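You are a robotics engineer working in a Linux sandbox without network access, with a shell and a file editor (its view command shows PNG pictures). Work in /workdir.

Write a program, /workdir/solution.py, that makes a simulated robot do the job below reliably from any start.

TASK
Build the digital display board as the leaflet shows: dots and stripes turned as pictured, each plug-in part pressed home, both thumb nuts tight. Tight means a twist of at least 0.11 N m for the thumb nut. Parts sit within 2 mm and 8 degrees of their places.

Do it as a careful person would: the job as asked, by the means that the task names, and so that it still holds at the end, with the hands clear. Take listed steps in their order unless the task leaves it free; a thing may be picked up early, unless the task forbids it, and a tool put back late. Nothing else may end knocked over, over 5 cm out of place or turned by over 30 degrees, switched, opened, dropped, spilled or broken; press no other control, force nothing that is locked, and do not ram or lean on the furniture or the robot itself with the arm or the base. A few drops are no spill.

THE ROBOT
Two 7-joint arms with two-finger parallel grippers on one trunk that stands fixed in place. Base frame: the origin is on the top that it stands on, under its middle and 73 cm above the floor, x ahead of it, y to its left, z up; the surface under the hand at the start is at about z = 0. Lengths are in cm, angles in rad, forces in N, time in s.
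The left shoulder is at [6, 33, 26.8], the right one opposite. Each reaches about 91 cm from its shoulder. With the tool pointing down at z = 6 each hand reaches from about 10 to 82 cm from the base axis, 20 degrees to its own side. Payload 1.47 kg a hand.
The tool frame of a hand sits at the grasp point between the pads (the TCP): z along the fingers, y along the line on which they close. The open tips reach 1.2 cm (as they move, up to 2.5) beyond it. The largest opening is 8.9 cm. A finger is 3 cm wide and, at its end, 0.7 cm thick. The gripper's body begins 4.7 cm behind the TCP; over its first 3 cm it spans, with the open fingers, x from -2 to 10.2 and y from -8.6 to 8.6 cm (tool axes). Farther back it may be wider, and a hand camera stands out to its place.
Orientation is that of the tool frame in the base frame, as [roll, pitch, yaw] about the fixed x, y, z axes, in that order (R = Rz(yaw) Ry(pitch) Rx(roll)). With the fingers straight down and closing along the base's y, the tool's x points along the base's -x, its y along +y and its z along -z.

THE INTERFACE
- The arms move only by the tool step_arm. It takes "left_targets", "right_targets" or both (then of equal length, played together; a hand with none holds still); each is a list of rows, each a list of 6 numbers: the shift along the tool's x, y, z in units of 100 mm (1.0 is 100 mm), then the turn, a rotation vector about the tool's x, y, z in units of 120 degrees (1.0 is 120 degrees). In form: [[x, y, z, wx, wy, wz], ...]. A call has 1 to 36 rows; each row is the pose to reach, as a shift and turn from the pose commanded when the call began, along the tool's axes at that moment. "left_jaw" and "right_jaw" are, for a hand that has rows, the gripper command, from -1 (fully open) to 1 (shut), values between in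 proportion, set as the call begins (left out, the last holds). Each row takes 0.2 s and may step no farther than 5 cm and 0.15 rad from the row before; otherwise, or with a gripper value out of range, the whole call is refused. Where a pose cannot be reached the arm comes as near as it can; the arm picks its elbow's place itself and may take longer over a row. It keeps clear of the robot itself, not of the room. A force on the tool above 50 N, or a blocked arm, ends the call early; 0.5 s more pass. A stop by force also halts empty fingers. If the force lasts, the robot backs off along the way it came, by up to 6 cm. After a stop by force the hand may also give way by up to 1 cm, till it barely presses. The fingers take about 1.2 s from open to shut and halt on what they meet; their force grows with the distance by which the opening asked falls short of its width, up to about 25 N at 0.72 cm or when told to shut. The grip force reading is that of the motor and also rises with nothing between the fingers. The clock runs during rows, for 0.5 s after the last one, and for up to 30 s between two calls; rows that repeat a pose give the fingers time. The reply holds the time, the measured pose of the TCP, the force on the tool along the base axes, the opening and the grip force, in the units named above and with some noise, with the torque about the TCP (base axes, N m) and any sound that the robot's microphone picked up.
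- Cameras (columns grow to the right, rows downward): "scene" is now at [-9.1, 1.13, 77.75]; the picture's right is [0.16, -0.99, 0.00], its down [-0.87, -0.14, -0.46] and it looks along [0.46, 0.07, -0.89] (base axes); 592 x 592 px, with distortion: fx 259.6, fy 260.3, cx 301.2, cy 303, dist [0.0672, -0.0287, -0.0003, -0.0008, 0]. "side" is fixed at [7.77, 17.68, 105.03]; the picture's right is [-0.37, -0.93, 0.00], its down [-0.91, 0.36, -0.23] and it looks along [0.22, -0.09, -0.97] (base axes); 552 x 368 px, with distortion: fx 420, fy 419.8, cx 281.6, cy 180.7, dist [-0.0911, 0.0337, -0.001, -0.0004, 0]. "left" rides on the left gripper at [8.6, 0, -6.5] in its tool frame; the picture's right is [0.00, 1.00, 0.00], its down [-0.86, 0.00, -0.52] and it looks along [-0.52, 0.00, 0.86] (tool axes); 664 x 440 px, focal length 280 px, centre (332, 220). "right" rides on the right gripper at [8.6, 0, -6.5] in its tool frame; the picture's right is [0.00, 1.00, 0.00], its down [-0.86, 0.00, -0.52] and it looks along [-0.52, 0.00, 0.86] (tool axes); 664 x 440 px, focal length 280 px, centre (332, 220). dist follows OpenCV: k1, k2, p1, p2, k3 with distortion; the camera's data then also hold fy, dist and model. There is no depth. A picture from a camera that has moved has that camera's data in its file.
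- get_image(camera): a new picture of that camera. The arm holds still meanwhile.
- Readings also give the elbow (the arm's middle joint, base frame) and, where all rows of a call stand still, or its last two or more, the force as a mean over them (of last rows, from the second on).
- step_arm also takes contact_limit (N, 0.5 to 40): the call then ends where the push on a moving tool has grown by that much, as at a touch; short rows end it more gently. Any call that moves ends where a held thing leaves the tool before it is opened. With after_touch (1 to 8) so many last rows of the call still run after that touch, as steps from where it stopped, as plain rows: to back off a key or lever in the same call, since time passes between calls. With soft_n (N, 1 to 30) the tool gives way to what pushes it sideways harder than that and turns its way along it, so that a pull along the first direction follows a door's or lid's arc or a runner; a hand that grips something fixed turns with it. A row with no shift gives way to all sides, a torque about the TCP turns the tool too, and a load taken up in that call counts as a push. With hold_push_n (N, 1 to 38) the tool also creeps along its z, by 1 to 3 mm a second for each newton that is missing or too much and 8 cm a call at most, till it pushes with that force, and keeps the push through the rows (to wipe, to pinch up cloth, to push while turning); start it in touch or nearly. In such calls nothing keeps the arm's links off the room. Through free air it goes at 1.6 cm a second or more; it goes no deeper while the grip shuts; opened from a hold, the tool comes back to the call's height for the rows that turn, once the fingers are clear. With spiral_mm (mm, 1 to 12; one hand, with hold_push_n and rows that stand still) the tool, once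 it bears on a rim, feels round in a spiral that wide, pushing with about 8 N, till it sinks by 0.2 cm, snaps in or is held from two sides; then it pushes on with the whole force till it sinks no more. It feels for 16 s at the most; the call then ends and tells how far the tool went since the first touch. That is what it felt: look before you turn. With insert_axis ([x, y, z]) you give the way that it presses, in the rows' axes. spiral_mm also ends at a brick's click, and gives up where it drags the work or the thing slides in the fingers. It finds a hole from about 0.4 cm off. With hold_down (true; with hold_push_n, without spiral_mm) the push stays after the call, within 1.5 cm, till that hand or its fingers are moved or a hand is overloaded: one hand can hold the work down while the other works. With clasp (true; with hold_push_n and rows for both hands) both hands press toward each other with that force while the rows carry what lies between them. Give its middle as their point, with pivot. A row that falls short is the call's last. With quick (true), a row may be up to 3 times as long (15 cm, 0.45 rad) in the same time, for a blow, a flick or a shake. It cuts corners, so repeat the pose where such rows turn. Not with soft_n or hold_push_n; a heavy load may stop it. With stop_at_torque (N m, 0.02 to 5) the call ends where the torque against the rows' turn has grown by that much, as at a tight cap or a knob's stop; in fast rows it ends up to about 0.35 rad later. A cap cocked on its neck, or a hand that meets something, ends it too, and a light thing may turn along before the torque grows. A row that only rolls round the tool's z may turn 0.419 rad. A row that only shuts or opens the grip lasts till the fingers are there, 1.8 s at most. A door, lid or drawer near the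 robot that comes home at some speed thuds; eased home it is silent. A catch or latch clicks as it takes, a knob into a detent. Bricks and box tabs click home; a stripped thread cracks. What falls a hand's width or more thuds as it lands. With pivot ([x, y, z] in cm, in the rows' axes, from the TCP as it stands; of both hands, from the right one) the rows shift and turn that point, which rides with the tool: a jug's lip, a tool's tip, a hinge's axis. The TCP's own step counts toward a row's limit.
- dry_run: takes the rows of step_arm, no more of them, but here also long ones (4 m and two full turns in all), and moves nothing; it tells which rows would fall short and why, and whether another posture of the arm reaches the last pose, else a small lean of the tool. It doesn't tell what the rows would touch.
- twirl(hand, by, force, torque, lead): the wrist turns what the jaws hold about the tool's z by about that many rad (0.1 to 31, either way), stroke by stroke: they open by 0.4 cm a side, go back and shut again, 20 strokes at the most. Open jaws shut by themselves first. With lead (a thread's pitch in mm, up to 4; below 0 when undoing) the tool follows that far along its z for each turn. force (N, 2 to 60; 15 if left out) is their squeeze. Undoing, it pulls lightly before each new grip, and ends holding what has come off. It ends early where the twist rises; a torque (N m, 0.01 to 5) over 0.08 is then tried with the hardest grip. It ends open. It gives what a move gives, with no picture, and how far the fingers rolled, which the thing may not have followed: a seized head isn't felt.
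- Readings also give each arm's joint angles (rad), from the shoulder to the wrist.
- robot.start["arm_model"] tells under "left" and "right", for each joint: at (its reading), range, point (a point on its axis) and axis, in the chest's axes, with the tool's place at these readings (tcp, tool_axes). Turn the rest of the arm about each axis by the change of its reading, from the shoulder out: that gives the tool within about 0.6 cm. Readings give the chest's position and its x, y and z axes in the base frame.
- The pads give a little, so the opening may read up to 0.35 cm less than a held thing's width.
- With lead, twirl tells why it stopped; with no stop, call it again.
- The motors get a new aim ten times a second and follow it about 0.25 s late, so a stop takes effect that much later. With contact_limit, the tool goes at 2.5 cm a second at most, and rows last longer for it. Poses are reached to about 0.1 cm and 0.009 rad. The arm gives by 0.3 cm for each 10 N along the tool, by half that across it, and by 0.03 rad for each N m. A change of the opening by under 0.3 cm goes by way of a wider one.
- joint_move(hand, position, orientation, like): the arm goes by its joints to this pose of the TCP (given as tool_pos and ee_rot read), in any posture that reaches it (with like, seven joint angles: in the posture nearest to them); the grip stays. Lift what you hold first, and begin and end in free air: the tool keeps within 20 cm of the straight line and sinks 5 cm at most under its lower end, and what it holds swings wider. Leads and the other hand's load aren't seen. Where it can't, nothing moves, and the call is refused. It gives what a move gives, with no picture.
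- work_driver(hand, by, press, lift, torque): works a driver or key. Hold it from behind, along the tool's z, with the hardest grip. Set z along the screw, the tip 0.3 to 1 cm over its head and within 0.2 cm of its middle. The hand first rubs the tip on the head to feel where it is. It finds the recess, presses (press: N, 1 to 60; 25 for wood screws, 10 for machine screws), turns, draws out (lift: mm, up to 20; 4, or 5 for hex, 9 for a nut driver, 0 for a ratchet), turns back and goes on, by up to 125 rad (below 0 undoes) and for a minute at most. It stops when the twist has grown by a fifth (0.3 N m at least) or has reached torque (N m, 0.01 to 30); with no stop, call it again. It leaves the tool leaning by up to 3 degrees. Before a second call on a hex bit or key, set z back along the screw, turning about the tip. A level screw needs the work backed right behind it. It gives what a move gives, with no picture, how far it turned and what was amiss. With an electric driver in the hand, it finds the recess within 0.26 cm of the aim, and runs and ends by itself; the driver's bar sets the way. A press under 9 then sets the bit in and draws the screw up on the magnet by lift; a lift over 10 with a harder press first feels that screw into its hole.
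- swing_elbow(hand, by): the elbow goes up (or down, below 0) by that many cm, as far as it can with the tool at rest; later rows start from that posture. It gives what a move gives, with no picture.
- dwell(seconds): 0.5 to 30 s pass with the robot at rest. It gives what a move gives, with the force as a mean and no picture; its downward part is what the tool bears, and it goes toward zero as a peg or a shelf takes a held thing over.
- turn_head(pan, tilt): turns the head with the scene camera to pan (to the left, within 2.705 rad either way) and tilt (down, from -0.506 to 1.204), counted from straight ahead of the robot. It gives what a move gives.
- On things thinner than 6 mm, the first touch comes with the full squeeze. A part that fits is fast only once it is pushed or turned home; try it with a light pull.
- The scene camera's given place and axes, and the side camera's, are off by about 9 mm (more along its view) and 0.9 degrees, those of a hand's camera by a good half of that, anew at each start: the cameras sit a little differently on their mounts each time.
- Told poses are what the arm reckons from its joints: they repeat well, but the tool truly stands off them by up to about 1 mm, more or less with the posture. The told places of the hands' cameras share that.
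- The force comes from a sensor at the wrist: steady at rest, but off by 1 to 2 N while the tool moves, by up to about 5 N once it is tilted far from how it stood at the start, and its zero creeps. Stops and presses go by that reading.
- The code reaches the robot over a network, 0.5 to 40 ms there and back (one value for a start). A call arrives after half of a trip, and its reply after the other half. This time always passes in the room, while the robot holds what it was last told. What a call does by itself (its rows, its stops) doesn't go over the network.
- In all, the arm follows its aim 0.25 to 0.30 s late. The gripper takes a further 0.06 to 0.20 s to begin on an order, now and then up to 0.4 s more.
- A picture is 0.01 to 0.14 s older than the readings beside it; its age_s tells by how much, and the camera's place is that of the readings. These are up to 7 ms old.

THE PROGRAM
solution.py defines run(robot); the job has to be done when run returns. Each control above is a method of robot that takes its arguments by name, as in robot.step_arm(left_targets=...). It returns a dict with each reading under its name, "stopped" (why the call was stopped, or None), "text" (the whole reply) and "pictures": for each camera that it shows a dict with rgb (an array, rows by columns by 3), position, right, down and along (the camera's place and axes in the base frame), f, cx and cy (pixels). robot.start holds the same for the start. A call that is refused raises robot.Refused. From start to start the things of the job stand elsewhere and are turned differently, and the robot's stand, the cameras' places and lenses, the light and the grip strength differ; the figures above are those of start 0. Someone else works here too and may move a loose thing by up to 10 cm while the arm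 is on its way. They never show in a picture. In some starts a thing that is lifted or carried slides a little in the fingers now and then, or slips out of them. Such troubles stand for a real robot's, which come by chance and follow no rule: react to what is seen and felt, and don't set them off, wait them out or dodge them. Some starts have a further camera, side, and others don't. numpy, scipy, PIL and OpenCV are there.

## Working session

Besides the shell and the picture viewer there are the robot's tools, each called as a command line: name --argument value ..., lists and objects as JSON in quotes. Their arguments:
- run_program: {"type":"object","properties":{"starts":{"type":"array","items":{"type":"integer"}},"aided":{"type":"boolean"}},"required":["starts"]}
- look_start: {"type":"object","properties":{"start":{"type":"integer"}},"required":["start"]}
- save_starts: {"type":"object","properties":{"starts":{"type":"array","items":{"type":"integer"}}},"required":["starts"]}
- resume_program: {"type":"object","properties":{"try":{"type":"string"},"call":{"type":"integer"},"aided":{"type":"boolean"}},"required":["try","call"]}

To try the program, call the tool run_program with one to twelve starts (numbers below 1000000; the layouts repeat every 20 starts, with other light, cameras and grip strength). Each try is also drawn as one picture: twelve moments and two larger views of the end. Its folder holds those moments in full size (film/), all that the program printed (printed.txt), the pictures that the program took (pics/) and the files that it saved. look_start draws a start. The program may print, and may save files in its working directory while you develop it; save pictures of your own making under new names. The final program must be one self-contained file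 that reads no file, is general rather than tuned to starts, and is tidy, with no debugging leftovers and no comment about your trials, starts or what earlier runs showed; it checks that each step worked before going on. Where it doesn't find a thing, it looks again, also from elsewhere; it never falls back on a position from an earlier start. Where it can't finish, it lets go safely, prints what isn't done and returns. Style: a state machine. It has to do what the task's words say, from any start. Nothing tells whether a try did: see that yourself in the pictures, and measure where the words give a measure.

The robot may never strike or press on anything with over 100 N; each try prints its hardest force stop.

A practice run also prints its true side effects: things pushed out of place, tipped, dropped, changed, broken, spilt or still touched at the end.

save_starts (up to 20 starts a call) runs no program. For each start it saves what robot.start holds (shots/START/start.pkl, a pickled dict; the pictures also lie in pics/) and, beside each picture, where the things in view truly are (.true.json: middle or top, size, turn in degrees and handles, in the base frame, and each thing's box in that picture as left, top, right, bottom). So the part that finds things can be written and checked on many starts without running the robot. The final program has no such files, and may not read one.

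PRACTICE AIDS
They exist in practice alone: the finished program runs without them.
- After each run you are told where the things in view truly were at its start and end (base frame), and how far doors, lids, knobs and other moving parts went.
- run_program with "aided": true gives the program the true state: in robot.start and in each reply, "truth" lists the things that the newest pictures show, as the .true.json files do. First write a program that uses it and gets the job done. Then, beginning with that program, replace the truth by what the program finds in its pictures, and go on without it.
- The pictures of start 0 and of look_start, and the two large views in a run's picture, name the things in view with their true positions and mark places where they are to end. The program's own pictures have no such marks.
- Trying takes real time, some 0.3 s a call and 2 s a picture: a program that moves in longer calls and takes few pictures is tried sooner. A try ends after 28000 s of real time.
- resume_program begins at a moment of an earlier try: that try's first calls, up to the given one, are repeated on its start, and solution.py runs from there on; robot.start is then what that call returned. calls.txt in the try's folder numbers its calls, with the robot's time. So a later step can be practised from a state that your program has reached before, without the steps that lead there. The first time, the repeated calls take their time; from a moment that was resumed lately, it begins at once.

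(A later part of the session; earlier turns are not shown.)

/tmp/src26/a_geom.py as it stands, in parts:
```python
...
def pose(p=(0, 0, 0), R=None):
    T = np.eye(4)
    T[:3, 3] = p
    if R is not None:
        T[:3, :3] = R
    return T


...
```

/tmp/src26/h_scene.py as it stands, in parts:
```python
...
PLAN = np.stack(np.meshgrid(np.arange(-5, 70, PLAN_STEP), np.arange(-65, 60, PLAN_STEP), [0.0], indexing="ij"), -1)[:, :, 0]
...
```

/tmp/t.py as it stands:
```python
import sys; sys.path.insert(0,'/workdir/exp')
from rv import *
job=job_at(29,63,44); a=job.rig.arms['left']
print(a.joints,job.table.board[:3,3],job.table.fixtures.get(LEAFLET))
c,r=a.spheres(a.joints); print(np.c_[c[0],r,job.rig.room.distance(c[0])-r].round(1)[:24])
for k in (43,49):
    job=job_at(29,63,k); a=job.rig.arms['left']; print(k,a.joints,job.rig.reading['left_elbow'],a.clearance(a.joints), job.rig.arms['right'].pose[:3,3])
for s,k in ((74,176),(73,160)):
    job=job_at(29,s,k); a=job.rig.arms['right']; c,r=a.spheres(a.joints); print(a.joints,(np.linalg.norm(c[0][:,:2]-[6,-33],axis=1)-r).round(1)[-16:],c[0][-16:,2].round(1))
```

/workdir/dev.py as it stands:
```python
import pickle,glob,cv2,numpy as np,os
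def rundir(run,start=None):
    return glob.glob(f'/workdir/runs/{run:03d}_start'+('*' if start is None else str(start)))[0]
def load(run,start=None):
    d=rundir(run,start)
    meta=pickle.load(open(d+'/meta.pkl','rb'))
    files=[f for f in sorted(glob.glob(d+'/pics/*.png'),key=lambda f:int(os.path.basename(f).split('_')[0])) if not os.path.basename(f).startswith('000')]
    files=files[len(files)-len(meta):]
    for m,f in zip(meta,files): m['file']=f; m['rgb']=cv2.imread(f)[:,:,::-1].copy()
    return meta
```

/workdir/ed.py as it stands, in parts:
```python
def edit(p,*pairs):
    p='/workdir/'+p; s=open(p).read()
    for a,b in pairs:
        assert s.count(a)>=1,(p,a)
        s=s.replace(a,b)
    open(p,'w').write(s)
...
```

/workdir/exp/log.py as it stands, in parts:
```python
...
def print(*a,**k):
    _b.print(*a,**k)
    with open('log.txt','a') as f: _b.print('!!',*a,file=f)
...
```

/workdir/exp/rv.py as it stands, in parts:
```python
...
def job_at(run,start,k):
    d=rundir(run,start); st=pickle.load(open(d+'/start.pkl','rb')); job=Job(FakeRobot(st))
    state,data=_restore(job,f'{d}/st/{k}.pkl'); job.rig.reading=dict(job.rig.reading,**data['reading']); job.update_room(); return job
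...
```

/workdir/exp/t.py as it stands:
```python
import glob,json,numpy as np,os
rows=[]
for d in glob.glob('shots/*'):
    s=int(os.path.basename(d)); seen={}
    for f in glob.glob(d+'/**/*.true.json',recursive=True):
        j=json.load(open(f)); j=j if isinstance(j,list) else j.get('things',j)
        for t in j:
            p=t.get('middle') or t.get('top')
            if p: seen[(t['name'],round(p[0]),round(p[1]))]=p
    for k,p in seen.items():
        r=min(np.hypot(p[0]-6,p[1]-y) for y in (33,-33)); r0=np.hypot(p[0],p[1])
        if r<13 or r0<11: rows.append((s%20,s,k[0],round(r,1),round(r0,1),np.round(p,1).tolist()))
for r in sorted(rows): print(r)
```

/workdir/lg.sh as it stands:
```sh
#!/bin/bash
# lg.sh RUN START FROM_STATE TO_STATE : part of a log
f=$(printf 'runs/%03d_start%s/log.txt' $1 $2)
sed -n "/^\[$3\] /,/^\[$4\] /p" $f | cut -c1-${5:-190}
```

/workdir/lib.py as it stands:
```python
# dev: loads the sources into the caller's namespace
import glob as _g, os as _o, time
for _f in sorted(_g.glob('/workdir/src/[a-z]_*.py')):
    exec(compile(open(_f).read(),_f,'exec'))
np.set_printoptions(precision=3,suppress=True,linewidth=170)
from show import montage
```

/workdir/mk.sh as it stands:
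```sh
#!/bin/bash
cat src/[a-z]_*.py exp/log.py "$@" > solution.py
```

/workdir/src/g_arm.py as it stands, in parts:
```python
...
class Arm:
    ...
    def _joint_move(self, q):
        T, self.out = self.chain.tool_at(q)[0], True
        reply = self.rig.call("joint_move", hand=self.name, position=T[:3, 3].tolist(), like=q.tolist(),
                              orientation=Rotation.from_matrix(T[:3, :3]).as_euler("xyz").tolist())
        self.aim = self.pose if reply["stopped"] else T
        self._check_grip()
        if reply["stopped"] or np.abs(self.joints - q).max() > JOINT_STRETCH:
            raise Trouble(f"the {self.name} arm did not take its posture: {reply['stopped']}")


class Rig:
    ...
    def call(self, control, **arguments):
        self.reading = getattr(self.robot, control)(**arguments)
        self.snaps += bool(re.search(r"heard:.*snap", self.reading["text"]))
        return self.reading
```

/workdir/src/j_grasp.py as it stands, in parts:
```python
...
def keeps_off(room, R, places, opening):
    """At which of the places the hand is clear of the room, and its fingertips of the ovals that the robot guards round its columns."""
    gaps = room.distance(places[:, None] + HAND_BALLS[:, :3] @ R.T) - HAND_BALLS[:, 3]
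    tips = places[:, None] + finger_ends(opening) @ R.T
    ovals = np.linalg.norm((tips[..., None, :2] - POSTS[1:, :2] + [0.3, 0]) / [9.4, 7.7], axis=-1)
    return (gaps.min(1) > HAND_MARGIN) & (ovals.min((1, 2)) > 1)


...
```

```bash
cd /workdir && ls shots/7 shots/7/* | head -20; f=$(find shots/7 -name '*scene*true.json' | head -1); head -c 600 $f; grep -n "def " exp/data.py
```

```text
shots/7/start.pkl

shots/7:
pics
start.pkl

shots/7/pics:
000_left.json
000_left.png
000_left.true.json
000_right.json
000_right.png
000_right.true.json
000_scene.json
000_scene.png
000_scene.true.json
000_side.json
000_side.png
000_side.true.json
{"time_s": 0.0, "things": [{"name": "coin cell", "centre": [23.7, -42.0, 2.0], "size": [2.0, 0.3, 2.0], "yaw": -89.0, "tilt": 6, "foot_top_z": [0.9, 3.1], "box": [353, 444, 355, 458]}, {"name": "white spacer", "centre": [35.2, -13.9, 0.9], "size": [1.1, 1.1, 1.7], "yaw": 10.0, "tilt": 0, "foot_top_z": [0.0, 1.7], "box": [427, 359, 435, 372]}, {"name": "red window pane", "centre": [32.6, -36.5, 2.1], "size": [17.6, 4.2, 0.2], "yaw": -89.0, "tilt": 0, "foot_top_z": [2.0, 2.3], "box": [405, 398, 452, 471]}, {"name": "digit module", "centre": [33.8, 13.5, 0.7], "size": [2.5, 3.4, 1.4], "yaw": 98.06:    def __init__(s,st):
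8:def views_of(run,start,tags=None,rig=None):
15:def overlay(v,items,k=1,centre=None,half=None,gain=.8,mask=False):
23:def err6(E): return np.r_[E[:3,3],np.degrees(rotvec(E[:3,:3]))]
24:def calibrated(s,tags=None):
31:def all_truth(V):
```

```bash
cd /workdir && sed -i "s/p=t.get('middle') or t.get('top')/p=t.get('centre')/" exp/t.py && ./py exp/t.py
```

```text
(2, 2, 'colon module', np.float64(11.5), np.float64(36.6), [17.5, 32.2, 0.7])
(2, 102, 'colon module', np.float64(11.5), np.float64(36.6), [17.5, 32.2, 0.7])
(2, 222, 'colon module', np.float64(11.5), np.float64(36.6), [17.5, 32.2, 0.7])
(2, 5042, 'colon module', np.float64(11.5), np.float64(36.6), [17.5, 32.2, 0.7])
(5, 5, 'white spacer', np.float64(12.7), np.float64(41.0), [18.1, -36.8, 0.9])
(5, 105, 'white spacer', np.float64(12.7), np.float64(41.0), [18.1, -36.8, 0.9])
(5, 225, 'white spacer', np.float64(12.7), np.float64(41.0), [18.1, -36.8, 0.9])
(5, 5045, 'white spacer', np.float64(12.7), np.float64(41.0), [18.1, -36.8, 0.9])
(7, 7, 'short chip', np.float64(10.3), np.float64(29.4), [13.6, 26.1, 0.5])
(7, 107, 'short chip', np.float64(10.3), np.float64(29.4), [13.6, 26.1, 0.5])
(7, 227, 'short chip', np.float64(10.3), np.float64(29.4), [13.6, 26.1, 0.5])
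(7, 5047, 'short chip', np.float64(10.3), np.float64(29.4), [13.6, 26.1, 0.5])
(12, 12, 'coin cell', np.float64(12.2), np.float64(40.2), [17.8, -36.1, 2.0])
(12, 12, 'digit module', np.float64(11.6), np.float64(36.5), [17.6, 32.0, 1.2])
(12, 12, 'white fuse', np.float64(12.1), np.float64(36.0), [18.0, -31.2, 2.0])
(12, 112, 'coin cell', np.float64(12.2), np.float64(40.2), [17.8, -36.1, 2.0])
(12, 112, 'digit module', np.float64(11.6), np.float64(36.5), [17.6, 32.0, 1.2])
(12, 112, 'white fuse', np.float64(12.1), np.float64(36.0), [18.0, -31.2, 2.0])
(12, 232, 'coin cell', np.float64(12.2), np.float64(40.2), [17.8, -36.1, 2.0])
(12, 232, 'digit module', np.float64(11.6), np.float64(36.5), [17.6, 32.0, 1.2])
(12, 232, 'white fuse', np.float64(12.1), np.float64(36.0), [18.0, -31.2, 2.0])
(12, 5052, 'coin cell', np.float64(12.2), np.float64(40.2), [17.8, -36.1, 2.0])
(12, 5052, 'digit module', np.float64(11.6), np.float64(36.5), [17.6, 32.0, 1.2])
(12, 5052, 'white fuse', np.float64(12.1), np.float64(36.0), [18.0, -31.2, 2.0])
(15, 15, 'white spacer', np.float64(10.9), np.float64(27.8), [13.0, -24.6, 0.9])
(15, 115, 'white spacer', np.float64(10.9), np.float64(27.8), [13.0, -24.6, 0.9])
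(15, 235, 'white spacer', np.float64(10.9), np.float64(27.8), [13.0, -24.6, 0.9])
(16, 16, 'blue capacitor', np.float64(12.9), np.float64(28.1), [15.0, 23.8, 0.7])
(16, 16, 'short chip', np.float64(27.1), np.float64(8.6), [6.2, -5.9, 0.5])
(16, 116, 'blue capacitor', np.float64(12.9), np.float64(28.1), [15.0, 23.8, 0.7])
(16, 116, 'short chip', np.float64(27.1), np.float64(8.6), [6.2, -5.9, 0.5])
(16, 236, 'blue capacitor', np.float64(12.9), np.float64(28.1), [15.0, 23.8, 0.7])
(16, 236, 'short chip', np.float64(27.1), np.float64(8.6), [6.2, -5.9, 0.5])
(16, 5056, 'blue capacitor', np.float64(12.9), np.float64(28.1), [15.0, 23.8, 0.7])
(16, 5056, 'short chip', np.float64(27.1), np.float64(8.6), [6.2, -5.9, 0.5])
(18, 18, 'short chip', np.float64(32.4), np.float64(10.2), [10.2, -0.9, 0.5])
(18, 118, 'short chip', np.float64(32.4), np.float64(10.2), [10.2, -0.9, 0.5])
(18, 238, 'short chip', np.float64(32.4), np.float64(10.2), [10.2, -0.9, 0.5])
(18, 5058, 'short chip', np.float64(32.4), np.float64(10.2), [10.2, -0.9, 0.5])
```

```bash
cd /workdir && sed -i 's|/ \[9.4, 7.7\]|/ [9.3, 7.6]|' src/j_grasp.py && cat > /tmp/e.py <<'EOF'
from ed import *
edit('src/g_arm.py',
('''        reply = self.rig.call("joint_move", hand=self.name, position=T[:3, 3].tolist(), like=q.tolist(),
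                              orientation=Rotation.from_matrix(T[:3, :3]).as_euler("xyz").tolist())
''','''        angles = [np.arctan2(T[2, 1], T[2, 2]), np.arctan2(-T[2, 0], np.hypot(T[0, 0], T[1, 0])), np.arctan2(T[1, 0], T[0, 0])]
        reply = self.rig.call("joint_move", hand=self.name, position=T[:3, 3].tolist(), orientation=[float(a) for a in angles], like=q.tolist())
'''))
EOF
echo; python3 - <<'EOF'
import numpy as np
from scipy.spatial.transform import Rotation as R
rng=np.random.default_rng(0)
for e in (0,1e-12,1e-9,1e-6,1e-3):
    worst=0
    for _ in range(2000):
        T=(R.from_euler('xyz',[rng.uniform(-3,3),np.pi/2,rng.uniform(-3,3)])*R.from_rotvec(e*rng.normal(size=3))).as_matrix()
        a=[np.arctan2(T[2, 1], T[2, 2]), np.arctan2(-T[2, 0], np.hypot(T[0, 0], T[1, 0])), np.arctan2(T[1, 0], T[0, 0])]
        worst=max(worst,np.abs(R.from_euler('xyz',a).as_matrix()-T).max())
    print(e,worst)
EOF
sed -n 1,30p src/a_geom.py
```

```text
0 1.9964057199232834
1e-12 0.0007677931060220133
1e-09 2.2766238829685648e-06
1e-06 5.937925151577872e-10
0.001 1.1756151607755783e-12
import re
from contextlib import suppress
from dataclasses import dataclass, replace
from enum import Enum, auto
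from itertools import product

import cv2
import numpy as np
from scipy.spatial import ConvexHull
from scipy.spatial.distance import cdist
from scipy.spatial.transform import Rotation

# ----------------------------------------------------------------------------
# Geometry. Lengths are in cm, poses are 4 x 4 matrices in the base frame.
# ----------------------------------------------------------------------------

X, Y, Z = np.eye(3)


def unit(v):
    v = np.asarray(v, float)
    return v / np.maximum(np.linalg.norm(v, axis=-1, keepdims=True), 1e-12)


def rot(axis, degrees):
    return Rotation.from_rotvec(np.radians(degrees) * unit(axis)).as_matrix()


def pose(p=(0, 0, 0), R=None):
    T = np.eye(4)
```

```bash
cd /workdir && ./mk.sh exp/o.py && python3 -c "import ast;ast.parse(open('solution.py').read())" && du -sh runs && df -h . | tail -1
```

```text
4.0G	runs
/dev/vda        252G  6.4G   75G   8% /
```

run_program --starts '[307,317,303,316,302,304,305,306,310,314,315,319]' --aided true

```text
start 307: the program ran to its end; ended at 1948 s after 927 calls; force stops 0; side effects: none; picture: runs/038_start307/film.png
truly, at the start (base frame, cm): coin cell middle [23.7, -41.9, 2.0], turned -89.0 degrees; white spacer middle [35.2, -13.9, 0.9], turned 10.0 degrees; white spacer middle [6.9, -8.7, 0.9], turned -138.0 degrees; red window pane middle [32.6, -36.4, 2.1], turned -89.0 degrees; digit module middle [33.8, 13.5, 0.7], turned 98.0 degrees; digit module middle [17.0, 5.5, 0.7], turned -70.0 degrees; digit module middle [34.4, 21.5, 0.7], turned -37.0 degrees; digit module middle [16.0, 11.2, 0.7], turned -173.0 degrees; colon module middle [28.9, 7.1, 0.7], turned 94.0 degrees; long chip middle [7.5, 15.1, 0.5], turned 107.0 degrees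; short chip middle [13.6, 26.1, 0.5], turned -12.0 degrees; blue capacitor middle [32.9, 6.7, 0.7], turned -76.0 degrees; brown capacitor middle [34.9, -20.4, 0.5], turned 106.0 degrees; orange relay middle [19.6, 25.4, 2.0], turned -158.0 degrees; buzzer module middle [21.3, -19.7, 0.8], turned 22.0 degrees; white fuse middle [23.6, -37.0, 2.0], turned -89.0 degrees
truly, at the end (base frame, cm): coin cell middle [18.7, -11.2, 2.5], turned 90.0 degrees; white spacer middle [26.3, 0.2, 2.4], turned 85.0 degrees; white spacer middle [26.4, -15.6, 2.4], turned -166.0 degrees; red window pane middle [26.3, -7.7, 3.4], turned -90.0 degrees; digit module middle [26.3, -10.0, 2.4], turned -90.0 degrees; digit module middle [26.3, -5.5, 2.4], turned -90.0 degrees; digit module middle [26.3, -12.9, 2.4], turned -90.0 degrees; digit module middle [26.3, -2.6, 2.4], turned -89.0 degrees; colon module middle [26.3, -7.7, 2.4], turned -89.0 degrees; long chip middle [21.8, -2.6, 2.2], turned -90.0 degrees; short chip middle [21.8, -7.4, 2.1], turned -90.0 degrees; blue capacitor middle [21.8, -11.2, 3.0], turned -89.0 degrees; brown capacitor middle [21.8, -14.5, 2.7], turned -90.0 degrees; orange relay middle [18.7, -1.0, 2.7], turned 90.0 degrees; buzzer module middle [18.7, -4.4, 2.4], turned -90.0 degrees; white fuse middle [18.7, -7.8, 2.4], turned 90.0 degrees
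long chip: the right arm finds no free way to [ 8.9 17.5  7.5]
short chip: the left arm finds no free way to [17.  23.9  7.8]
buzzer: the pins point the wrong way for this grip
The board is built.
t 1947.6 pics 178 cpu 169 MB 400

start 317: the program ran to its end; ended at 2359 s after 1156 calls; force stops 0; side effects: none; picture: runs/038_start317/film.png
truly, at the start (base frame, cm): coin cell middle [21.3, -30.8, 2.0], turned -106.0 degrees; white spacer middle [47.2, -2.9, 0.9], turned -91.0 degrees; white spacer middle [23.9, -17.4, 1.9], turned 96.0 degrees; red window pane middle [31.4, -28.2, 2.1], turned -106.0 degrees; digit module middle [43.6, 39.9, 0.7], turned -13.0 degrees; digit module middle [30.5, 38.9, 0.7], turned 23.0 degrees; digit module middle [32.4, 14.8, 0.9], turned -174.0 degrees; digit module middle [43.5, 25.0, 0.7], turned -91.0 degrees; colon module middle [20.4, 9.4, 0.7], turned 97.0 degrees; long chip middle [42.5, 32.1, 1.1], turned 32.0 degrees; short chip middle [45.8, 6.4, 0.5], turned 27.0 degrees; blue capacitor middle [35.3, 38.6, 0.7], turned -9.0 degrees; brown capacitor middle [34.7, 27.5, 2.2], turned -177.0 degrees; orange relay middle [23.3, 24.7, 1.0], turned -55.0 degrees; buzzer module middle [22.1, 33.3, 0.8], turned 58.0 degrees; white fuse middle [22.6, -26.1, 2.0], turned -106.0 degrees
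truly, at the end (base frame, cm): coin cell middle [28.7, -1.3, 2.5], turned -90.0 degrees; white spacer middle [36.3, -5.7, 2.4], turned -151.0 degrees; white spacer middle [36.3, 10.1, 2.4], turned -73.0 degrees; red window pane middle [36.3, 2.2, 3.4], turned -90.0 degrees; digit module middle [36.3, 7.3, 2.4], turned -90.0 degrees; digit module middle [36.3, 0.0, 2.4], turned -90.0 degrees; digit module middle [36.3, 4.4, 2.4], turned -90.0 degrees; digit module middle [36.3, -2.9, 2.4], turned -90.0 degrees; colon module middle [36.3, 2.2, 2.4], turned -90.0 degrees; long chip middle [31.8, 7.4, 2.2], turned -90.0 degrees; short chip middle [31.8, 2.6, 2.1], turned -90.0 degrees; blue capacitor middle [31.8, -1.2, 3.0], turned -89.0 degrees; brown capacitor middle [31.8, -4.5, 2.7], turned -91.0 degrees; orange relay middle [28.7, 9.0, 2.7], turned -90.0 degrees; buzzer module middle [28.7, 5.6, 2.4], turned -90.0 degrees; white fuse middle [28.7, 2.0, 2.4], turned 90.0 degrees
long chip: the part slipped out of the fingers
brown capacitor: the part had to be pried loose, and needs a new grip
brown capacitor: the part slipped out of the fingers
brown capacitor: no brown capacitor is in sight
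brown capacitor: the part slipped out of the fingers
buzzer: the pins point the wrong way for this grip
The board is built.
t 2358.9 pics 251 cpu 253 MB 408

start 303: the program ran to its end; ended at 1710 s after 800 calls; force stops 0; side effects: none; picture: runs/038_start303/film.png
truly, at the start (base frame, cm): coin cell middle [19.5, -40.9, 2.0], turned -93.0 degrees; white spacer middle [41.9, -26.2, 0.9], turned 58.0 degrees; white spacer middle [40.0, -31.4, 0.9], turned -131.0 degrees; red window pane middle [28.8, -36.0, 2.1], turned -93.0 degrees; digit module middle [28.1, 21.8, 1.8], turned -40.0 degrees; digit module middle [43.0, -0.4, 0.7], turned -9.0 degrees; digit module middle [21.4, 4.2, 0.7], turned 91.0 degrees; digit module middle [22.2, -4.5, 0.7], turned -155.0 degrees; colon module middle [43.3, 6.1, 0.7], turned -29.0 degrees; long chip middle [36.5, 36.1, 0.5], turned 41.0 degrees; short chip middle [13.2, 16.9, 0.5], turned -46.0 degrees; blue capacitor middle [24.1, 11.1, 0.6], turned 75.0 degrees; brown capacitor middle [42.9, 12.3, 0.5], turned 97.0 degrees; orange relay middle [22.9, 26.4, 1.0], turned 29.0 degrees; buzzer module middle [46.2, -18.1, 0.8], turned 142.0 degrees; white fuse middle [19.7, -36.0, 2.0], turned -93.0 degrees
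truly, at the end (base frame, cm): coin cell middle [28.7, -11.3, 2.6], turned 90.0 degrees; white spacer middle [36.4, -15.7, 2.4], turned -140.0 degrees; white spacer middle [36.3, 0.2, 2.4], turned 30.0 degrees; red window pane middle [36.3, -7.8, 3.4], turned 90.0 degrees; digit module middle [36.3, -10.0, 2.4], turned -90.0 degrees; digit module middle [36.3, -2.7, 2.4], turned -90.0 degrees; digit module middle [36.3, -5.6, 2.4], turned -90.0 degrees; digit module middle [36.3, -12.9, 2.4], turned -90.0 degrees; colon module middle [36.3, -7.8, 2.4], turned -90.0 degrees; long chip middle [31.8, -2.6, 2.2], turned -90.0 degrees; short chip middle [31.8, -7.3, 2.1], turned -90.0 degrees; blue capacitor middle [31.8, -11.1, 3.0], turned -90.0 degrees; brown capacitor middle [31.8, -14.6, 2.7], turned -90.0 degrees; orange relay middle [28.7, -1.0, 2.7], turned -90.0 degrees; buzzer module middle [28.7, -4.3, 2.4], turned -90.0 degrees; white fuse middle [28.7, -7.8, 2.4], turned 90.0 degrees
blue capacitor: the pins point the wrong way for this grip
The board is built.
t 1709.9 pics 177 cpu 115 MB 399

start 316: the program ran to its end; ended at 2313 s after 1097 calls; force stops 0; side effects: none; picture: runs/038_start316/film.png
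truly, at the start (base frame, cm): coin cell middle [19.8, -38.6, 2.0], turned -90.0 degrees; white spacer middle [9.0, -11.2, 0.9], turned -59.0 degrees; white spacer middle [40.1, -46.9, 0.9], turned 89.0 degrees; red window pane middle [28.8, -33.2, 2.1], turned -90.0 degrees; digit module middle [29.6, 5.7, 0.7], turned -66.0 degrees; digit module middle [33.9, -5.8, 0.7], turned -107.0 degrees; digit module middle [27.7, 33.1, 0.7], turned -55.0 degrees; digit module middle [12.3, 12.8, 0.7], turned 160.0 degrees; colon module middle [35.5, 30.1, 0.7], turned -80.0 degrees; long chip middle [36.9, 16.4, 0.5], turned 64.0 degrees; short chip middle [6.2, -5.9, 0.5], turned -21.0 degrees; blue capacitor middle [15.0, 23.8, 0.7], turned -98.0 degrees; brown capacitor middle [10.8, -19.4, 0.5], turned 164.0 degrees; orange relay middle [33.9, -13.3, 1.0], turned 176.0 degrees; buzzer module middle [15.1, -20.4, 0.8], turned -54.0 degrees; white fuse middle [19.7, -33.7, 2.0], turned -90.0 degrees
truly, at the end (base frame, cm): coin cell middle [18.7, -11.2, 2.6], turned 90.0 degrees; white spacer middle [26.3, -15.6, 2.4], turned 116.0 degrees; red window pane middle [26.4, -7.7, 3.4], turned 90.0 degrees; digit module middle [26.3, -5.6, 2.4], turned -90.0 degrees; digit module middle [26.3, -12.9, 2.4], turned -90.0 degrees; digit module middle [26.3, -10.0, 2.4], turned -90.0 degrees; digit module middle [26.3, -2.6, 2.4], turned -90.0 degrees; colon module middle [26.3, -7.8, 2.4], turned -90.0 degrees; long chip middle [21.8, -2.6, 2.2], turned -90.0 degrees; short chip middle [21.8, -7.4, 2.1], turned -90.0 degrees; blue capacitor middle [21.8, -11.2, 3.0], turned -88.0 degrees; brown capacitor middle [21.8, -14.6, 2.7], turned -89.0 degrees; orange relay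 middle [18.7, -1.0, 2.7], turned -90.0 degrees; buzzer module middle [18.7, -4.3, 2.4], turned -90.0 degrees; white fuse middle [18.7, -7.8, 2.4], turned -90.0 degrees; red button cap middle [18.7, -13.8, 2.5], turned -80.0 degrees
brown capacitor: the right arm did not get through: it fell short
brown capacitor: the pins point the wrong way for this grip
brown capacitor: the pins point the wrong way for this grip
fuse: the part slipped out of the fingers
yellow cap: the left arm finds no free way to [ 19.  -17.7   7.8]
yellow cap: the left arm finds no free way to [ 15.5 -19.7   6.4]
right nut: the part slipped out of the fingers
The board is built.
t 2312.8 pics 215 cpu 187 MB 399

start 302: the program ran to its end; ended at 2212 s after 1165 calls; force stops 0; side effects: none; picture: runs/038_start302/film.png
truly, at the start (base frame, cm): coin cell middle [19.8, -38.6, 2.0], turned -90.0 degrees; white spacer middle [33.5, -9.0, 0.9], turned -105.0 degrees; white spacer middle [33.6, -20.2, 0.9], turned -118.0 degrees; red window pane middle [28.8, -33.2, 2.1], turned -90.0 degrees; digit module middle [11.8, 13.6, 0.7], turned -40.0 degrees; digit module middle [32.7, 10.0, 0.9], turned -173.0 degrees; digit module middle [23.8, 14.2, 1.8], turned -176.0 degrees; digit module middle [30.5, 29.4, 0.7], turned 174.0 degrees; colon module middle [17.5, 32.2, 0.7], turned -112.0 degrees; long chip middle [39.4, 18.7, 0.5], turned -15.0 degrees; short chip middle [13.3, 6.9, 0.5], turned -94.0 degrees; blue capacitor middle [25.0, 28.1, 0.7], turned 84.0 degrees; brown capacitor middle [19.0, -22.3, 0.5], turned 62.0 degrees; orange relay middle [14.3, 19.2, 0.8], turned 59.0 degrees; buzzer module middle [35.5, 4.1, 0.8], turned 94.0 degrees; white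 fuse middle [19.7, -33.7, 2.0], turned -90.0 degrees
truly, at the end (base frame, cm): coin cell middle [18.7, -11.3, 2.6], turned 90.0 degrees; white spacer middle [26.3, 0.1, 2.4], turned 5.0 degrees; white spacer middle [26.4, -15.6, 2.4], turned -179.0 degrees; red window pane middle [26.4, -7.7, 3.4], turned -90.0 degrees; digit module middle [26.3, -5.5, 2.4], turned -90.0 degrees; digit module middle [26.3, -10.0, 2.4], turned -90.0 degrees; digit module middle [26.3, -12.9, 2.4], turned -90.0 degrees; digit module middle [26.3, -2.7, 2.4], turned -90.0 degrees; colon module middle [26.3, -7.8, 2.4], turned -90.0 degrees; long chip middle [21.8, -2.6, 2.2], turned -90.0 degrees; short chip middle [21.8, -7.4, 2.1], turned -90.0 degrees; blue capacitor middle [21.8, -11.2, 3.0], turned -91.0 degrees; brown capacitor middle [21.8, -14.5, 2.7], turned -92.0 degrees; orange relay middle [18.7, -1.0, 2.7], turned -90.0 degrees; buzzer module middle [18.7, -4.4, 2.4], turned 93.0 degrees; white fuse middle [18.7, -7.8, 2.4], turned 90.0 degrees
digit 1: the part slipped out of the fingers
digit 1: the part slipped out of the fingers
digit 4: the part slipped out of the fingers
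digit 4: the part slipped out of the fingers
relay: the part slipped out of the fingers
red cap: the right arm finds no free way to [12.6 -4.4  7.8]
red cap: the right arm finds no free way to [12.5 -4.4  7.8]
red cap: the left arm finds no free way to [15.4 -5.4  7.8]
red cap: the left arm finds no free way to [12.6 -4.2  7.8]
red cap: the left arm finds no free way to [12.6 -4.2  7.8]
right nut: there is no way to take hold of the part
right nut: there is no way to take hold of the part
right nut: there is no way to take hold of the part
right nut: there is no way to take hold of the part
right nut: there is no way to take hold of the part
right nut: there is no way to take hold of the part
right nut: there is no way to take hold of the part
right nut: there is no way to take hold of the part
right nut: there is no way to take hold of the part
right nut: there is no way to take hold of the part
right nut: there is no way to take hold of the part
right nut: there is no way to take hold of the part
right nut: there is no way to take hold of the part
right nut: there is no way to take hold of the part
right nut: there is no way to take hold of the part
right nut: there is no way to take hold of the part
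Not done: right nut
t 2211.6 pics 248 cpu 265 MB 403

start 304: the program ran to its end; ended at 1664 s after 775 calls; force stops 0; side effects: none; picture: runs/038_start304/film.png
truly, at the start (base frame, cm): coin cell middle [32.1, -34.5, 2.0], turned -89.0 degrees; white spacer middle [29.0, -41.8, 0.9], turned 47.0 degrees; white spacer middle [16.6, -2.1, 0.9], turned -39.0 degrees; red window pane middle [41.0, -28.9, 2.1], turned -89.0 degrees; digit module middle [24.3, 15.9, 0.9], turned -163.0 degrees; digit module middle [43.8, 18.9, 0.7], turned -71.0 degrees; digit module middle [40.3, 34.0, 0.7], turned -86.0 degrees; digit module middle [20.5, 9.8, 0.7], turned -114.0 degrees; colon module middle [34.3, 32.4, 0.5], turned 73.0 degrees; long chip middle [46.6, 11.1, 0.5], turned -157.0 degrees; short chip middle [44.2, 27.4, 0.5], turned -108.0 degrees; blue capacitor middle [30.3, 36.6, 0.6], turned 62.0 degrees; brown capacitor middle [47.8, -12.3, 0.5], turned -67.0 degrees; orange relay middle [29.7, 11.9, 1.0], turned 179.0 degrees; buzzer module middle [27.5, 32.3, 0.6], turned -120.0 degrees; white fuse middle [31.9, -29.6, 2.0], turned -89.0 degrees
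truly, at the end (base frame, cm): coin cell middle [28.7, -6.3, 2.6], turned 90.0 degrees; white spacer middle [36.3, -10.7, 2.4], turned 67.0 degrees; red window pane middle [36.3, -2.8, 3.4], turned -90.0 degrees; digit module middle [36.3, -7.8, 2.4], turned -90.0 degrees; digit module middle [36.3, -5.0, 2.4], turned -90.0 degrees; digit module middle [36.3, 2.3, 2.4], turned -90.0 degrees; digit module middle [36.3, -0.6, 2.4], turned -90.0 degrees; colon module middle [36.3, -2.8, 2.4], turned 90.0 degrees; long chip middle [31.8, 2.4, 2.2], turned -90.0 degrees; short chip middle [31.8, -2.4, 2.1], turned -90.0 degrees; blue capacitor middle [31.8, -6.2, 3.0], turned -91.0 degrees; brown capacitor middle [31.8, -9.6, 2.7], turned -88.0 degrees; orange relay middle [28.7, 4.0, 2.7], turned 90.0 degrees; buzzer module middle [28.7, 0.6, 2.4], turned -90.0 degrees; white fuse middle [28.7, -2.9, 2.4], turned 90.0 degrees; red button cap middle [28.7, -8.9, 2.5], turned -12.0 degrees
left nut: the left arm did not take its posture: None
The board is built.
t 1664.0 pics 174 cpu 119 MB 403

start 305: the program ran to its end; ended at 1578 s after 715 calls; force stops 0; side effects: none; picture: runs/038_start305/film.png
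truly, at the start (base frame, cm): coin cell middle [22.6, -29.4, 2.0], turned -69.0 degrees; white spacer middle [18.1, -36.8, 0.9], turned -73.0 degrees; white spacer middle [48.0, 3.1, 0.9], turned 129.0 degrees; red window pane middle [29.2, -21.2, 2.1], turned -69.0 degrees; digit module middle [43.6, 20.0, 0.7], turned 5.0 degrees; digit module middle [29.1, 43.2, 0.7], turned 87.0 degrees; digit module middle [43.3, 33.8, 0.7], turned -101.0 degrees; digit module middle [31.4, 16.5, 0.7], turned -107.0 degrees; colon module middle [21.5, 27.5, 0.7], turned -127.0 degrees; long chip middle [23.0, 6.4, 0.5], turned -21.0 degrees; short chip middle [44.0, 29.0, 0.5], turned 158.0 degrees; blue capacitor middle [27.1, 25.8, 1.4], turned -101.0 degrees; brown capacitor middle [44.8, 43.0, 0.5], turned -25.0 degrees; orange relay middle [41.3, 15.4, 1.0], turned -16.0 degrees; buzzer module middle [42.6, -2.5, 0.8], turned -96.0 degrees; white fuse middle [20.9, -24.8, 2.0], turned -69.0 degrees
truly, at the end (base frame, cm): coin cell middle [28.7, -1.2, 2.6], turned 90.0 degrees; white spacer middle [36.4, -5.6, 2.4], turned 80.0 degrees; white spacer middle [36.2, 10.1, 2.4], turned -158.0 degrees; red window pane middle [36.2, 2.3, 3.4], turned 90.0 degrees; digit module middle [36.3, 4.4, 2.4], turned -90.0 degrees; digit module middle [36.3, 7.3, 2.4], turned -89.0 degrees; digit module middle [36.3, 0.0, 2.4], turned -90.0 degrees; digit module middle [36.3, -2.9, 2.4], turned -90.0 degrees; colon module middle [36.3, 2.2, 2.4], turned 91.0 degrees; long chip middle [31.8, 7.4, 2.2], turned -90.0 degrees; short chip middle [31.8, 2.6, 2.1], turned -90.0 degrees; blue capacitor middle [31.8, -1.2, 3.0], turned -90.0 degrees; brown capacitor middle [31.8, -4.6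, 2.7], turned -91.0 degrees; orange relay middle [28.7, 9.0, 2.7], turned 90.0 degrees; buzzer module middle [28.7, 5.6, 2.4], turned -90.0 degrees; white fuse middle [28.7, 2.1, 2.4], turned 90.0 degrees
buzzer: the pins point the wrong way for this grip
The board is built.
t 1577.9 pics 166 cpu 132 MB 403

start 306: the program ran to its end; ended at 1515 s after 701 calls; force stops 0; side effects: none; picture: runs/038_start306/film.png
truly, at the start (base frame, cm): coin cell middle [29.8, -33.6, 2.0], turned -90.0 degrees; white spacer middle [43.3, 9.0, 0.9], turned 133.0 degrees; white spacer middle [13.9, -10.0, 0.9], turned 32.0 degrees; red window pane middle [38.8, -28.2, 2.1], turned -90.0 degrees; digit module middle [22.2, 12.5, 0.7], turned -121.0 degrees; digit module middle [23.6, 21.4, 0.7], turned 125.0 degrees; digit module middle [38.5, 35.2, 0.7], turned -8.0 degrees; digit module middle [28.0, -15.5, 0.7], turned 74.0 degrees; colon module middle [43.6, 24.8, 0.7], turned -50.0 degrees; long chip middle [46.9, -0.4, 0.5], turned -134.0 degrees; short chip middle [21.4, 0.3, 0.5], turned -93.0 degrees; blue capacitor middle [45.2, 30.4, 0.6], turned 48.0 degrees; brown capacitor middle [25.9, 26.9, 0.5], turned 158.0 degrees; orange relay middle [34.4, 33.7, 1.0], turned -178.0 degrees; buzzer module middle [45.4, 4.8, 0.8], turned -146.0 degrees; white fuse middle [29.7, -28.7, 2.0], turned -90.0 degrees
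truly, at the end (base frame, cm): coin cell middle [28.7, -6.3, 2.6], turned -90.0 degrees; white spacer middle [36.3, 5.1, 2.4], turned -23.0 degrees; white spacer middle [36.3, -10.7, 2.4], turned 49.0 degrees; red window pane middle [36.3, -2.7, 3.4], turned -90.0 degrees; digit module middle [36.3, -0.6, 2.4], turned -90.0 degrees; digit module middle [36.3, -7.8, 2.4], turned -90.0 degrees; digit module middle [36.3, -5.0, 2.4], turned -90.0 degrees; digit module middle [36.3, 2.3, 2.4], turned -90.0 degrees; colon module middle [36.3, -2.8, 2.4], turned 89.0 degrees; long chip middle [31.8, 2.4, 2.2], turned -90.0 degrees; short chip middle [31.8, -2.4, 2.2], turned -90.0 degrees; blue capacitor middle [31.8, -6.2, 3.0], turned -87.0 degrees; brown capacitor middle [31.8, -9.6, 2.7], turned -89.0 degrees; orange relay middle [28.7, 4.0, 2.7], turned 90.0 degrees; buzzer module middle [28.7, 0.6, 2.4], turned -90.0 degrees; white fuse middle [28.7, -2.9, 2.4], turned 90.0 degrees
The board is built.
t 1514.5 pics 166 cpu 116 MB 403

start 310: the program ran to its end; ended at 1528 s after 698 calls; force stops 0; side effects: none; picture: runs/038_start310/film.png
truly, at the start (base frame, cm): coin cell middle [31.3, -35.0, 2.0], turned -105.0 degrees; white spacer middle [17.3, -40.3, 0.9], turned 75.0 degrees; white spacer middle [18.7, -6.9, 0.9], turned 10.0 degrees; red window pane middle [41.4, -32.2, 2.1], turned -105.0 degrees; digit module middle [43.7, -7.0, 0.7], turned -176.0 degrees; digit module middle [33.8, 5.1, 0.7], turned 106.0 degrees; digit module middle [44.4, 14.6, 0.7], turned -56.0 degrees; digit module middle [44.9, 30.4, 0.7], turned -165.0 degrees; colon module middle [46.5, 24.9, 0.7], turned 109.0 degrees; long chip middle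 [33.2, 32.4, 0.5], turned -46.0 degrees; short chip middle [12.8, 7.1, 0.5], turned 103.0 degrees; blue capacitor middle [26.0, 29.1, 0.6], turned 108.0 degrees; brown capacitor middle [27.3, 25.4, 1.0], turned 119.0 degrees; orange relay middle [24.0, -8.6, 1.0], turned 54.0 degrees; buzzer module middle [19.9, 7.0, 0.8], turned 101.0 degrees; white fuse middle [32.5, -30.3, 2.0], turned -105.0 degrees
truly, at the end (base frame, cm): coin cell middle [28.8, -11.2, 2.6], turned 90.0 degrees; white spacer middle [36.3, -15.6, 2.4], turned -158.0 degrees; white spacer middle [36.3, 0.2, 2.4], turned 151.0 degrees; red window pane middle [36.3, -7.6, 3.4], turned -90.0 degrees; digit module middle [36.3, -2.6, 2.4], turned -90.0 degrees; digit module middle [36.3, -12.8, 2.4], turned -90.0 degrees; digit module middle [36.3, -9.9, 2.4], turned -90.0 degrees; digit module middle [36.3, -5.5, 2.4], turned -90.0 degrees; colon module middle [36.3, -7.7, 2.4], turned 90.0 degrees; long chip middle [31.8, -2.6, 2.2], turned -90.0 degrees; short chip middle [31.8, -7.4, 2.1], turned -90.0 degrees; blue capacitor middle [31.8, -11.1, 3.0], turned -90.0 degrees; brown capacitor middle [31.8, -14.5, 2.7], turned -90.0 degrees; orange relay middle [28.7, -1.0, 2.7], turned -90.0 degrees; buzzer module middle [28.7, -4.4, 2.4], turned 90.0 degrees; white fuse middle [28.7, -7.9, 2.4], turned 90.0 degrees
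buzzer: the pins point the wrong way for this grip
The board is built.
t 1528.3 pics 171 cpu 139 MB 399

start 314: the program ran to its end; ended at 1716 s after 802 calls; force stops 0; side effects: none; picture: runs/038_start314/film.png
truly, at the start (base frame, cm): coin cell middle [28.9, -31.3, 2.0], turned -86.0 degrees; white spacer middle [31.5, -24.8, 1.9], turned 108.0 degrees; white spacer middle [19.9, 0.2, 0.9], turned 47.0 degrees; red window pane middle [37.5, -25.2, 2.1], turned -86.0 degrees; digit module middle [28.2, 42.6, 0.7], turned 103.0 degrees; digit module middle [46.4, 38.4, 0.7], turned 42.0 degrees; digit module middle [42.8, 0.8, 0.7], turned 174.0 degrees; digit module middle [21.8, 35.1, 0.7], turned -31.0 degrees; long chip middle [25.4, 22.8, 0.5], turned 59.0 degrees; short chip middle [20.3, 10.8, 0.5], turned 148.0 degrees; blue capacitor middle [44.0, 34.8, 0.7], turned -59.0 degrees; orange relay middle [31.8, 15.6, 0.8], turned 46.0 degrees; buzzer module middle [44.9, 28.1, 0.8], turned 167.0 degrees; white fuse middle [28.5, -26.4, 2.0], turned -86.0 degrees; red button cap middle [31.4, -13.2, 0.5], turned -3.0 degrees; yellow button cap middle [13.8, -20.9, 0.5], turned -37.0 degrees
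truly, at the end (base frame, cm): coin cell middle [28.7, -1.2, 2.6], turned -91.0 degrees; white spacer middle [36.3, 10.2, 2.4], turned -69.0 degrees; white spacer middle [36.3, -5.7, 2.4], turned 75.0 degrees; red window pane middle [36.3, 2.3, 3.4], turned 90.0 degrees; digit module middle [36.3, -2.9, 2.4], turned -90.0 degrees; digit module middle [36.3, 7.3, 2.4], turned -90.0 degrees; digit module middle [36.3, 4.4, 2.4], turned -90.0 degrees; digit module middle [36.3, 0.0, 2.4], turned -90.0 degrees; long chip middle [31.8, 7.5, 2.2], turned -90.0 degrees; short chip middle [31.8, 2.6, 2.1], turned -90.0 degrees; blue capacitor middle [31.8, -1.2, 3.0], turned -89.0 degrees; brown capacitor middle [31.8, -4.6, 2.7], turned -90.0 degrees; orange relay middle [28.7, 9.0, 2.7], turned -90.0 degrees; buzzer module middle [28.7, 5.6, 2.4], turned 90.0 degrees; white fuse middle [28.7, 2.1, 2.4], turned 90.0 degrees; red button cap middle [28.7, -3.9, 2.5], turned -9.0 degrees
digit 3: the part slipped out of the fingers
buzzer: the pins point the wrong way for this grip
yellow cap: the left arm finds no free way to [  9.3 -13.8   7.6]
The board is built.
t 1715.6 pics 176 cpu 153 MB 399

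start 315: the program ran to its end; ended at 1862 s after 893 calls; force stops 0; side effects: none; picture: runs/038_start315/film.png
truly, at the start (base frame, cm): coin cell middle [25.9, -40.5, 2.0], turned -89.0 degrees; white spacer middle [11.3, -9.9, 0.9], turned -176.0 degrees; white spacer middle [13.0, -24.6, 0.9], turned -138.0 degrees; red window pane middle [34.8, -35.0, 2.1], turned -89.0 degrees; digit module middle [34.0, 5.9, 1.2], turned -141.0 degrees; digit module middle [15.6, 8.1, 0.7], turned 35.0 degrees; digit module middle [37.4, 30.1, 0.7], turned -47.0 degrees; digit module middle [19.3, 14.4, 0.7], turned -23.0 degrees; colon module middle [43.3, 20.1, 0.7], turned 163.0 degrees; long chip middle [44.9, 26.7, 0.5], turned 6.0 degrees; short chip middle [43.6, -5.5, 0.5], turned -55.0 degrees; blue capacitor middle [37.2, -9.4, 0.7], turned 115.0 degrees; brown capacitor middle [32.4, 33.3, 0.5], turned -59.0 degrees; orange relay middle [37.1, -16.3, 1.0], turned -63.0 degrees; buzzer module middle [17.6, -18.2, 0.8], turned 158.0 degrees; white fuse middle [25.8, -35.6, 2.0], turned -89.0 degrees
truly, at the end (base frame, cm): coin cell middle [23.7, -11.2, 2.6], turned 90.0 degrees; white spacer middle [31.3, 0.1, 2.4], turned 19.0 degrees; white spacer middle [31.3, -15.7, 2.4], turned 57.0 degrees; red window pane middle [31.3, -7.8, 3.4], turned -90.0 degrees; digit module middle [31.3, -10.0, 2.4], turned -90.0 degrees; digit module middle [31.3, -2.6, 2.4], turned -90.0 degrees; digit module middle [31.3, -5.6, 2.4], turned -90.0 degrees; digit module middle [31.3, -12.8, 2.4], turned -89.0 degrees; colon module middle [31.3, -7.8, 2.4], turned 90.0 degrees; long chip middle [26.8, -2.6, 2.2], turned -90.0 degrees;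 short chip middle [26.8, -7.4, 2.1], turned -90.0 degrees; blue capacitor middle [26.8, -11.2, 3.0], turned -90.0 degrees; brown capacitor middle [26.8, -14.6, 2.7], turned -90.0 degrees; orange relay middle [23.7, -1.0, 2.7], turned 90.0 degrees; buzzer module middle [23.7, -4.4, 2.4], turned -90.0 degrees; white fuse middle [23.7, -7.8, 2.4], turned 90.0 degrees
brown capacitor: the left arm did not get through: it fell short
buzzer: the pins point the wrong way for this grip
right spacer: the left arm finds no free way to [ 15.9 -22.2   7.7]
right spacer: the left arm finds no free way to [ 14.8 -22.4   7.8]
right spacer: the left arm finds no free way to [ 14.7 -22.4   7.8]
The board is built.
t 1862.5 pics 183 cpu 172 MB 399

start 319: the program ran to its end; ended at 1735 s after 813 calls; force stops 0; side effects: none; picture: runs/038_start319/film.png
truly, at the start (base frame, cm): coin cell middle [19.8, -37.4, 2.0], turned -101.0 degrees; white spacer middle [51.1, -28.4, 0.9], turned -64.0 degrees; white spacer middle [21.5, -11.2, 0.9], turned -156.0 degrees; red window pane middle [29.7, -33.9, 2.1], turned -101.0 degrees; digit module middle [30.7, 31.7, 0.7], turned -40.0 degrees; digit module middle [44.5, -3.7, 0.7], turned 175.0 degrees; digit module middle [37.1, 32.1, 0.7], turned -71.0 degrees; digit module middle [35.7, 6.1, 0.7], turned 6.0 degrees; colon module middle [24.6, -1.5, 0.7], turned -173.0 degrees; long chip middle [16.5, 2.3, 0.5], turned 14.0 degrees; short chip middle [18.7, 6.5, 0.5], turned 34.0 degrees; blue capacitor middle [39.0, 28.3, 0.6], turned -98.0 degrees; brown capacitor middle [40.7, -11.9, 0.5], turned -1.0 degrees; orange relay middle [42.5, 23.3, 1.0], turned -167.0 degrees; buzzer module middle [26.0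, 29.6, 0.8], turned 40.0 degrees; white fuse middle [20.7, -32.6, 2.0], turned -101.0 degrees
truly, at the end (base frame, cm): coin cell middle [28.7, -11.3, 2.6], turned 90.0 degrees; white spacer middle [36.4, -15.7, 2.4], turned -56.0 degrees; red window pane middle [36.3, -7.8, 3.4], turned -90.0 degrees; digit module middle [36.3, -10.0, 2.4], turned -90.0 degrees; digit module middle [36.3, -2.7, 2.4], turned -90.0 degrees; digit module middle [36.3, -5.6, 2.4], turned -90.0 degrees; digit module middle [36.3, -12.9, 2.4], turned -90.0 degrees; colon module middle [36.3, -7.8, 2.4], turned -90.0 degrees; long chip middle [31.8, -2.6, 2.2], turned -90.0 degrees; short chip middle [31.8, -7.4, 2.1], turned -90.0 degrees; blue capacitor middle [31.8, -11.2, 3.0], turned -90.0 degrees; brown capacitor middle [31.8, -14.6, 2.7], turned -90.0 degrees; orange relay middle [28.7, -1.0, 2.7], turned 90.0 degrees; buzzer module middle [28.7, -4.4, 2.4], turned -90.0 degrees; white fuse middle [28.7, -7.8, 2.4], turned -90.0 degrees; red button cap middle [28.7, -13.9, 2.5], turned 98.0 degrees
buzzer: the pins point the wrong way for this grip
The board is built.
t 1735.2 pics 188 cpu 156 MB 404
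```

```bash
cd /workdir; grep -n "^\[\|!!" runs/038_start302/log.txt | sed -n '/right nut/,$p' | head -24 | cut -c1-200; cat > exp/t.py <<'EOF'
from rv import *
import re
L=open('runs/038_start302/log.txt').read()
k=int(re.search(r'\[(\d+)\] call \d+ PLAN right nut',L)[1]); print(k)
job=job_at(38,302,k); print(job.part.kind.name,job.part.pose.round(2), job.part.leaning)
for p in job.table.loose: print(p.kind.name,p.middle.round(1),round(p.belief,2))
print({k: v[:3,3].round(1) for k,v in zip('BFRL',job.table.fixtures.values())})
EOF
./py exp/t.py
```

```text
1489:[290] call 1058 INSPECT right nut 
1500:[291] call 1067 PLAN right nut 
1501:!! right nut: there is no way to take hold of the part
1502:[292] call 1067 RECOVER right nut 
1505:[293] call 1069 CHOOSE right nut 
1506:[294] call 1069 INSPECT right nut 
1512:[295] call 1073 PLAN right nut 
1513:!! right nut: there is no way to take hold of the part
1514:[296] call 1073 RECOVER right nut 
1517:[297] call 1075 CHOOSE right nut 
1518:[298] call 1075 INSPECT right nut 
1524:[299] call 1079 PLAN right nut 
1525:!! right nut: there is no way to take hold of the part
1526:[300] call 1079 RECOVER right nut 
1529:[301] call 1081 CHOOSE right nut 
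1530:[302] call 1081 INSPECT right nut 
1536:[303] call 1085 PLAN right nut 
1537:!! right nut: there is no way to take hold of the part
1538:[304] call 1085 RECOVER right nut 
1541:[305] call 1087 CHOOSE right nut 
1542:[306] call 1087 INSPECT right nut 
1548:[307] call 1091 PLAN right nut 
1549:!! right nut: there is no way to take hold of the part
1550:[308] call 1091 RECOVER right nut 
291
nut [[  0.99  -0.17   0.    14.62]
 [  0.17   0.99   0.   -29.58]
 [  0.     0.     1.     0.  ]
 [  0.     0.     0.     1.  ]] False
nut [ 14.6 -29.6   0.4] 2.58
{'B': array([39.8, -8. ,  0. ]), 'F': array([23. , -7.7,  0. ]), 'R': array([24.5, 17.4,  0. ]), 'L': array([ 24.2, -33.3,   0. ])}
```

```bash
cd /workdir && for d in runs/0[23]*_start{2,22,62,302,16,96,316,13,93,73}; do [ -f $d/log.txt ] && echo $d && grep "PICK .* nut" $d/log.txt | cut -c1-140 | head -5; done; ./lg.sh 38 302 290 291 230
```

```text
runs/033_start2
runs/029_start62
runs/038_start302
[283] call 1031 PICK left nut left cost 2.1 w 1.8 gap 0.45 162/0/0 > -0/0/0 seats=True at [ 35.9 -24.8   0. ]
runs/032_start96
[156] call 728 PICK left nut left cost 2.0 w 1.8 gap 0.45 173/0/0 > 0/0/0 seats=True at [ 34.8 -24.8   0. ]
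[165] call 763 PICK right nut right cost 5.7 w 1.8 gap 0.45 105/60/0 > -120/60/0 seats=True at [  3.8 -42.3   0. ]
[170] call 769 PICK right nut right cost 6.3 w 1.8 gap 0.45 76/53/0 > 135/53/0 seats=True at [  3.8 -42.3   0. ]
[175] call 775 PICK right nut right cost 6.2 w 1.8 gap 0.45 60/60/0 > -120/60/0 seats=True at [  3.8 -42.3   0. ]
[180] call 781 PICK right nut right cost 6.1 w 1.8 gap 0.45 45/68/0 > -105/68/0 seats=True at [  3.8 -42.3   0. ]
runs/035_start96
[2] call 13 PICK right nut right cost 5.7 w 1.8 gap 0.45 37/60/0 > -120/60/0 seats=True at [  3.8 -42.3  -0. ]
runs/038_start316
[201] call 919 PICK left nut right cost 1.9 w 1.8 gap 0.45 154/0/0 > -0/0/0 seats=True at [ 34.8 -24.8   0. ]
[210] call 952 PICK right nut right cost 5.9 w 1.8 gap 0.45 79/60/0 > -120/60/0 seats=True at [  3.8 -42.3   0. ]
[219] call 982 PICK right nut right cost 4.3 w 1.8 gap 0.45 14/30/0 > 120/30/0 seats=True at [  0.5 -44.3   0. ]
runs/032_start93
[178] call 739 PICK left nut right cost 4.0 w 1.8 gap 0.45 75/30/0 > 120/30/0 seats=True at [ 13.6 -43.8   0. ]
[187] call 774 PICK right nut right cost 5.7 w 1.8 gap 0.45 80/53/0 > 120/53/0 seats=True at [  8.1 -42.6   0. ]
[192] call 780 PICK right nut right cost 5.8 w 1.8 gap 0.45 126/53/0 > 120/53/0 seats=True at [  8.1 -42.7   0. ]
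[197] call 786 PICK right nut right cost 6.2 w 1.8 gap 0.45 108/53/0 > 120/53/0 seats=True at [  8.1 -42.7   0. ]
[202] call 792 PICK right nut right cost 5.8 w 1.8 gap 0.45 47/60/0 > -120/60/0 seats=True at [  8.1 -42.7  -0. ]
runs/036_start93
[5] call 12 PICK right nut right cost 5.6 w 1.8 gap 0.45 131/60/0 > -120/60/0 seats=True at [  8.1 -42.7   0. ]
runs/029_start73
[151] call 707 PICK left nut right cost 4.2 w 1.8 gap 0.45 79/30/0 > 120/30/0 seats=True at [ 13.6 -43.8   0. ]
[159] call 741 PICK right nut right cost 5.5 w 1.8 gap 0.45 136/52/0 > -120/52/0 seats=True at [  8.1 -42.6   0.7]
[164] call 751 PICK right nut right cost 6.2 w 1.8 gap 0.45 101/52/0 > -120/52/0 seats=True at [  8.1 -42.6   0.7]
[169] call 756 PICK right nut right cost 5.8 w 1.8 gap 0.45 76/52/0 > -120/52/0 seats=True at [  8.1 -42.6   0.7]
[177] call 787 PICK right nut right cost 1.9 w 1.8 gap 0.45 173/0/0 > 0/0/0 seats=True at [ 32.5 -33.9   1. ]
[290] call 1058 INSPECT right nut 
   #1059 2081 st l1  p=[26.3,0.15,10.98] F=[0.7,-0.3,0.1] w=2.59  
   #1060 2083 jo l0 dq=0.01 p=[33.98,16.54,19.69] F=[0.3,-0.5,0.5] w=2.59  
   #1061 2085 jo l0 dq=0.00 p=[30.0,30.28,25.93] F=[0.3,-0.4,0.1] w=2.59  
   #1062 2087 jo r0 dq=0.01 p=[28.93,-31.86,19.52] F=[0.5,-0.1,0.8] w=4.66  
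   #1063 2089 jo r0 dq=0.02 p=[24.04,-22.24,10.87] F=[0.2,-0.2,0.6] w=4.66  
   #1064 2091 st r3 jaw=-1.0 p=[24.01,-22.21,7.61] F=[0.3,0.1,0.9] w=8.88  
   #1065 pic 216 right e=[-0.06  0.02  0.01] [ 1  5 -3]
   #1066 2093 st r4  p=[16.28,-17.81,7.53] F=[0.4,0.1,0.6] w=8.88  
   #1067 pic 217 right e=[ 0.01 -0.08 -0.07] [ 0 -7  3]
  . review nut -> nut [ 14.62 -29.58   0.36] up 1.00 yaw 10 m 3.3 s 0.77 l 0 moved [0.02 0.05 0.  ]
[291] call 1067 PLAN right nut 
```

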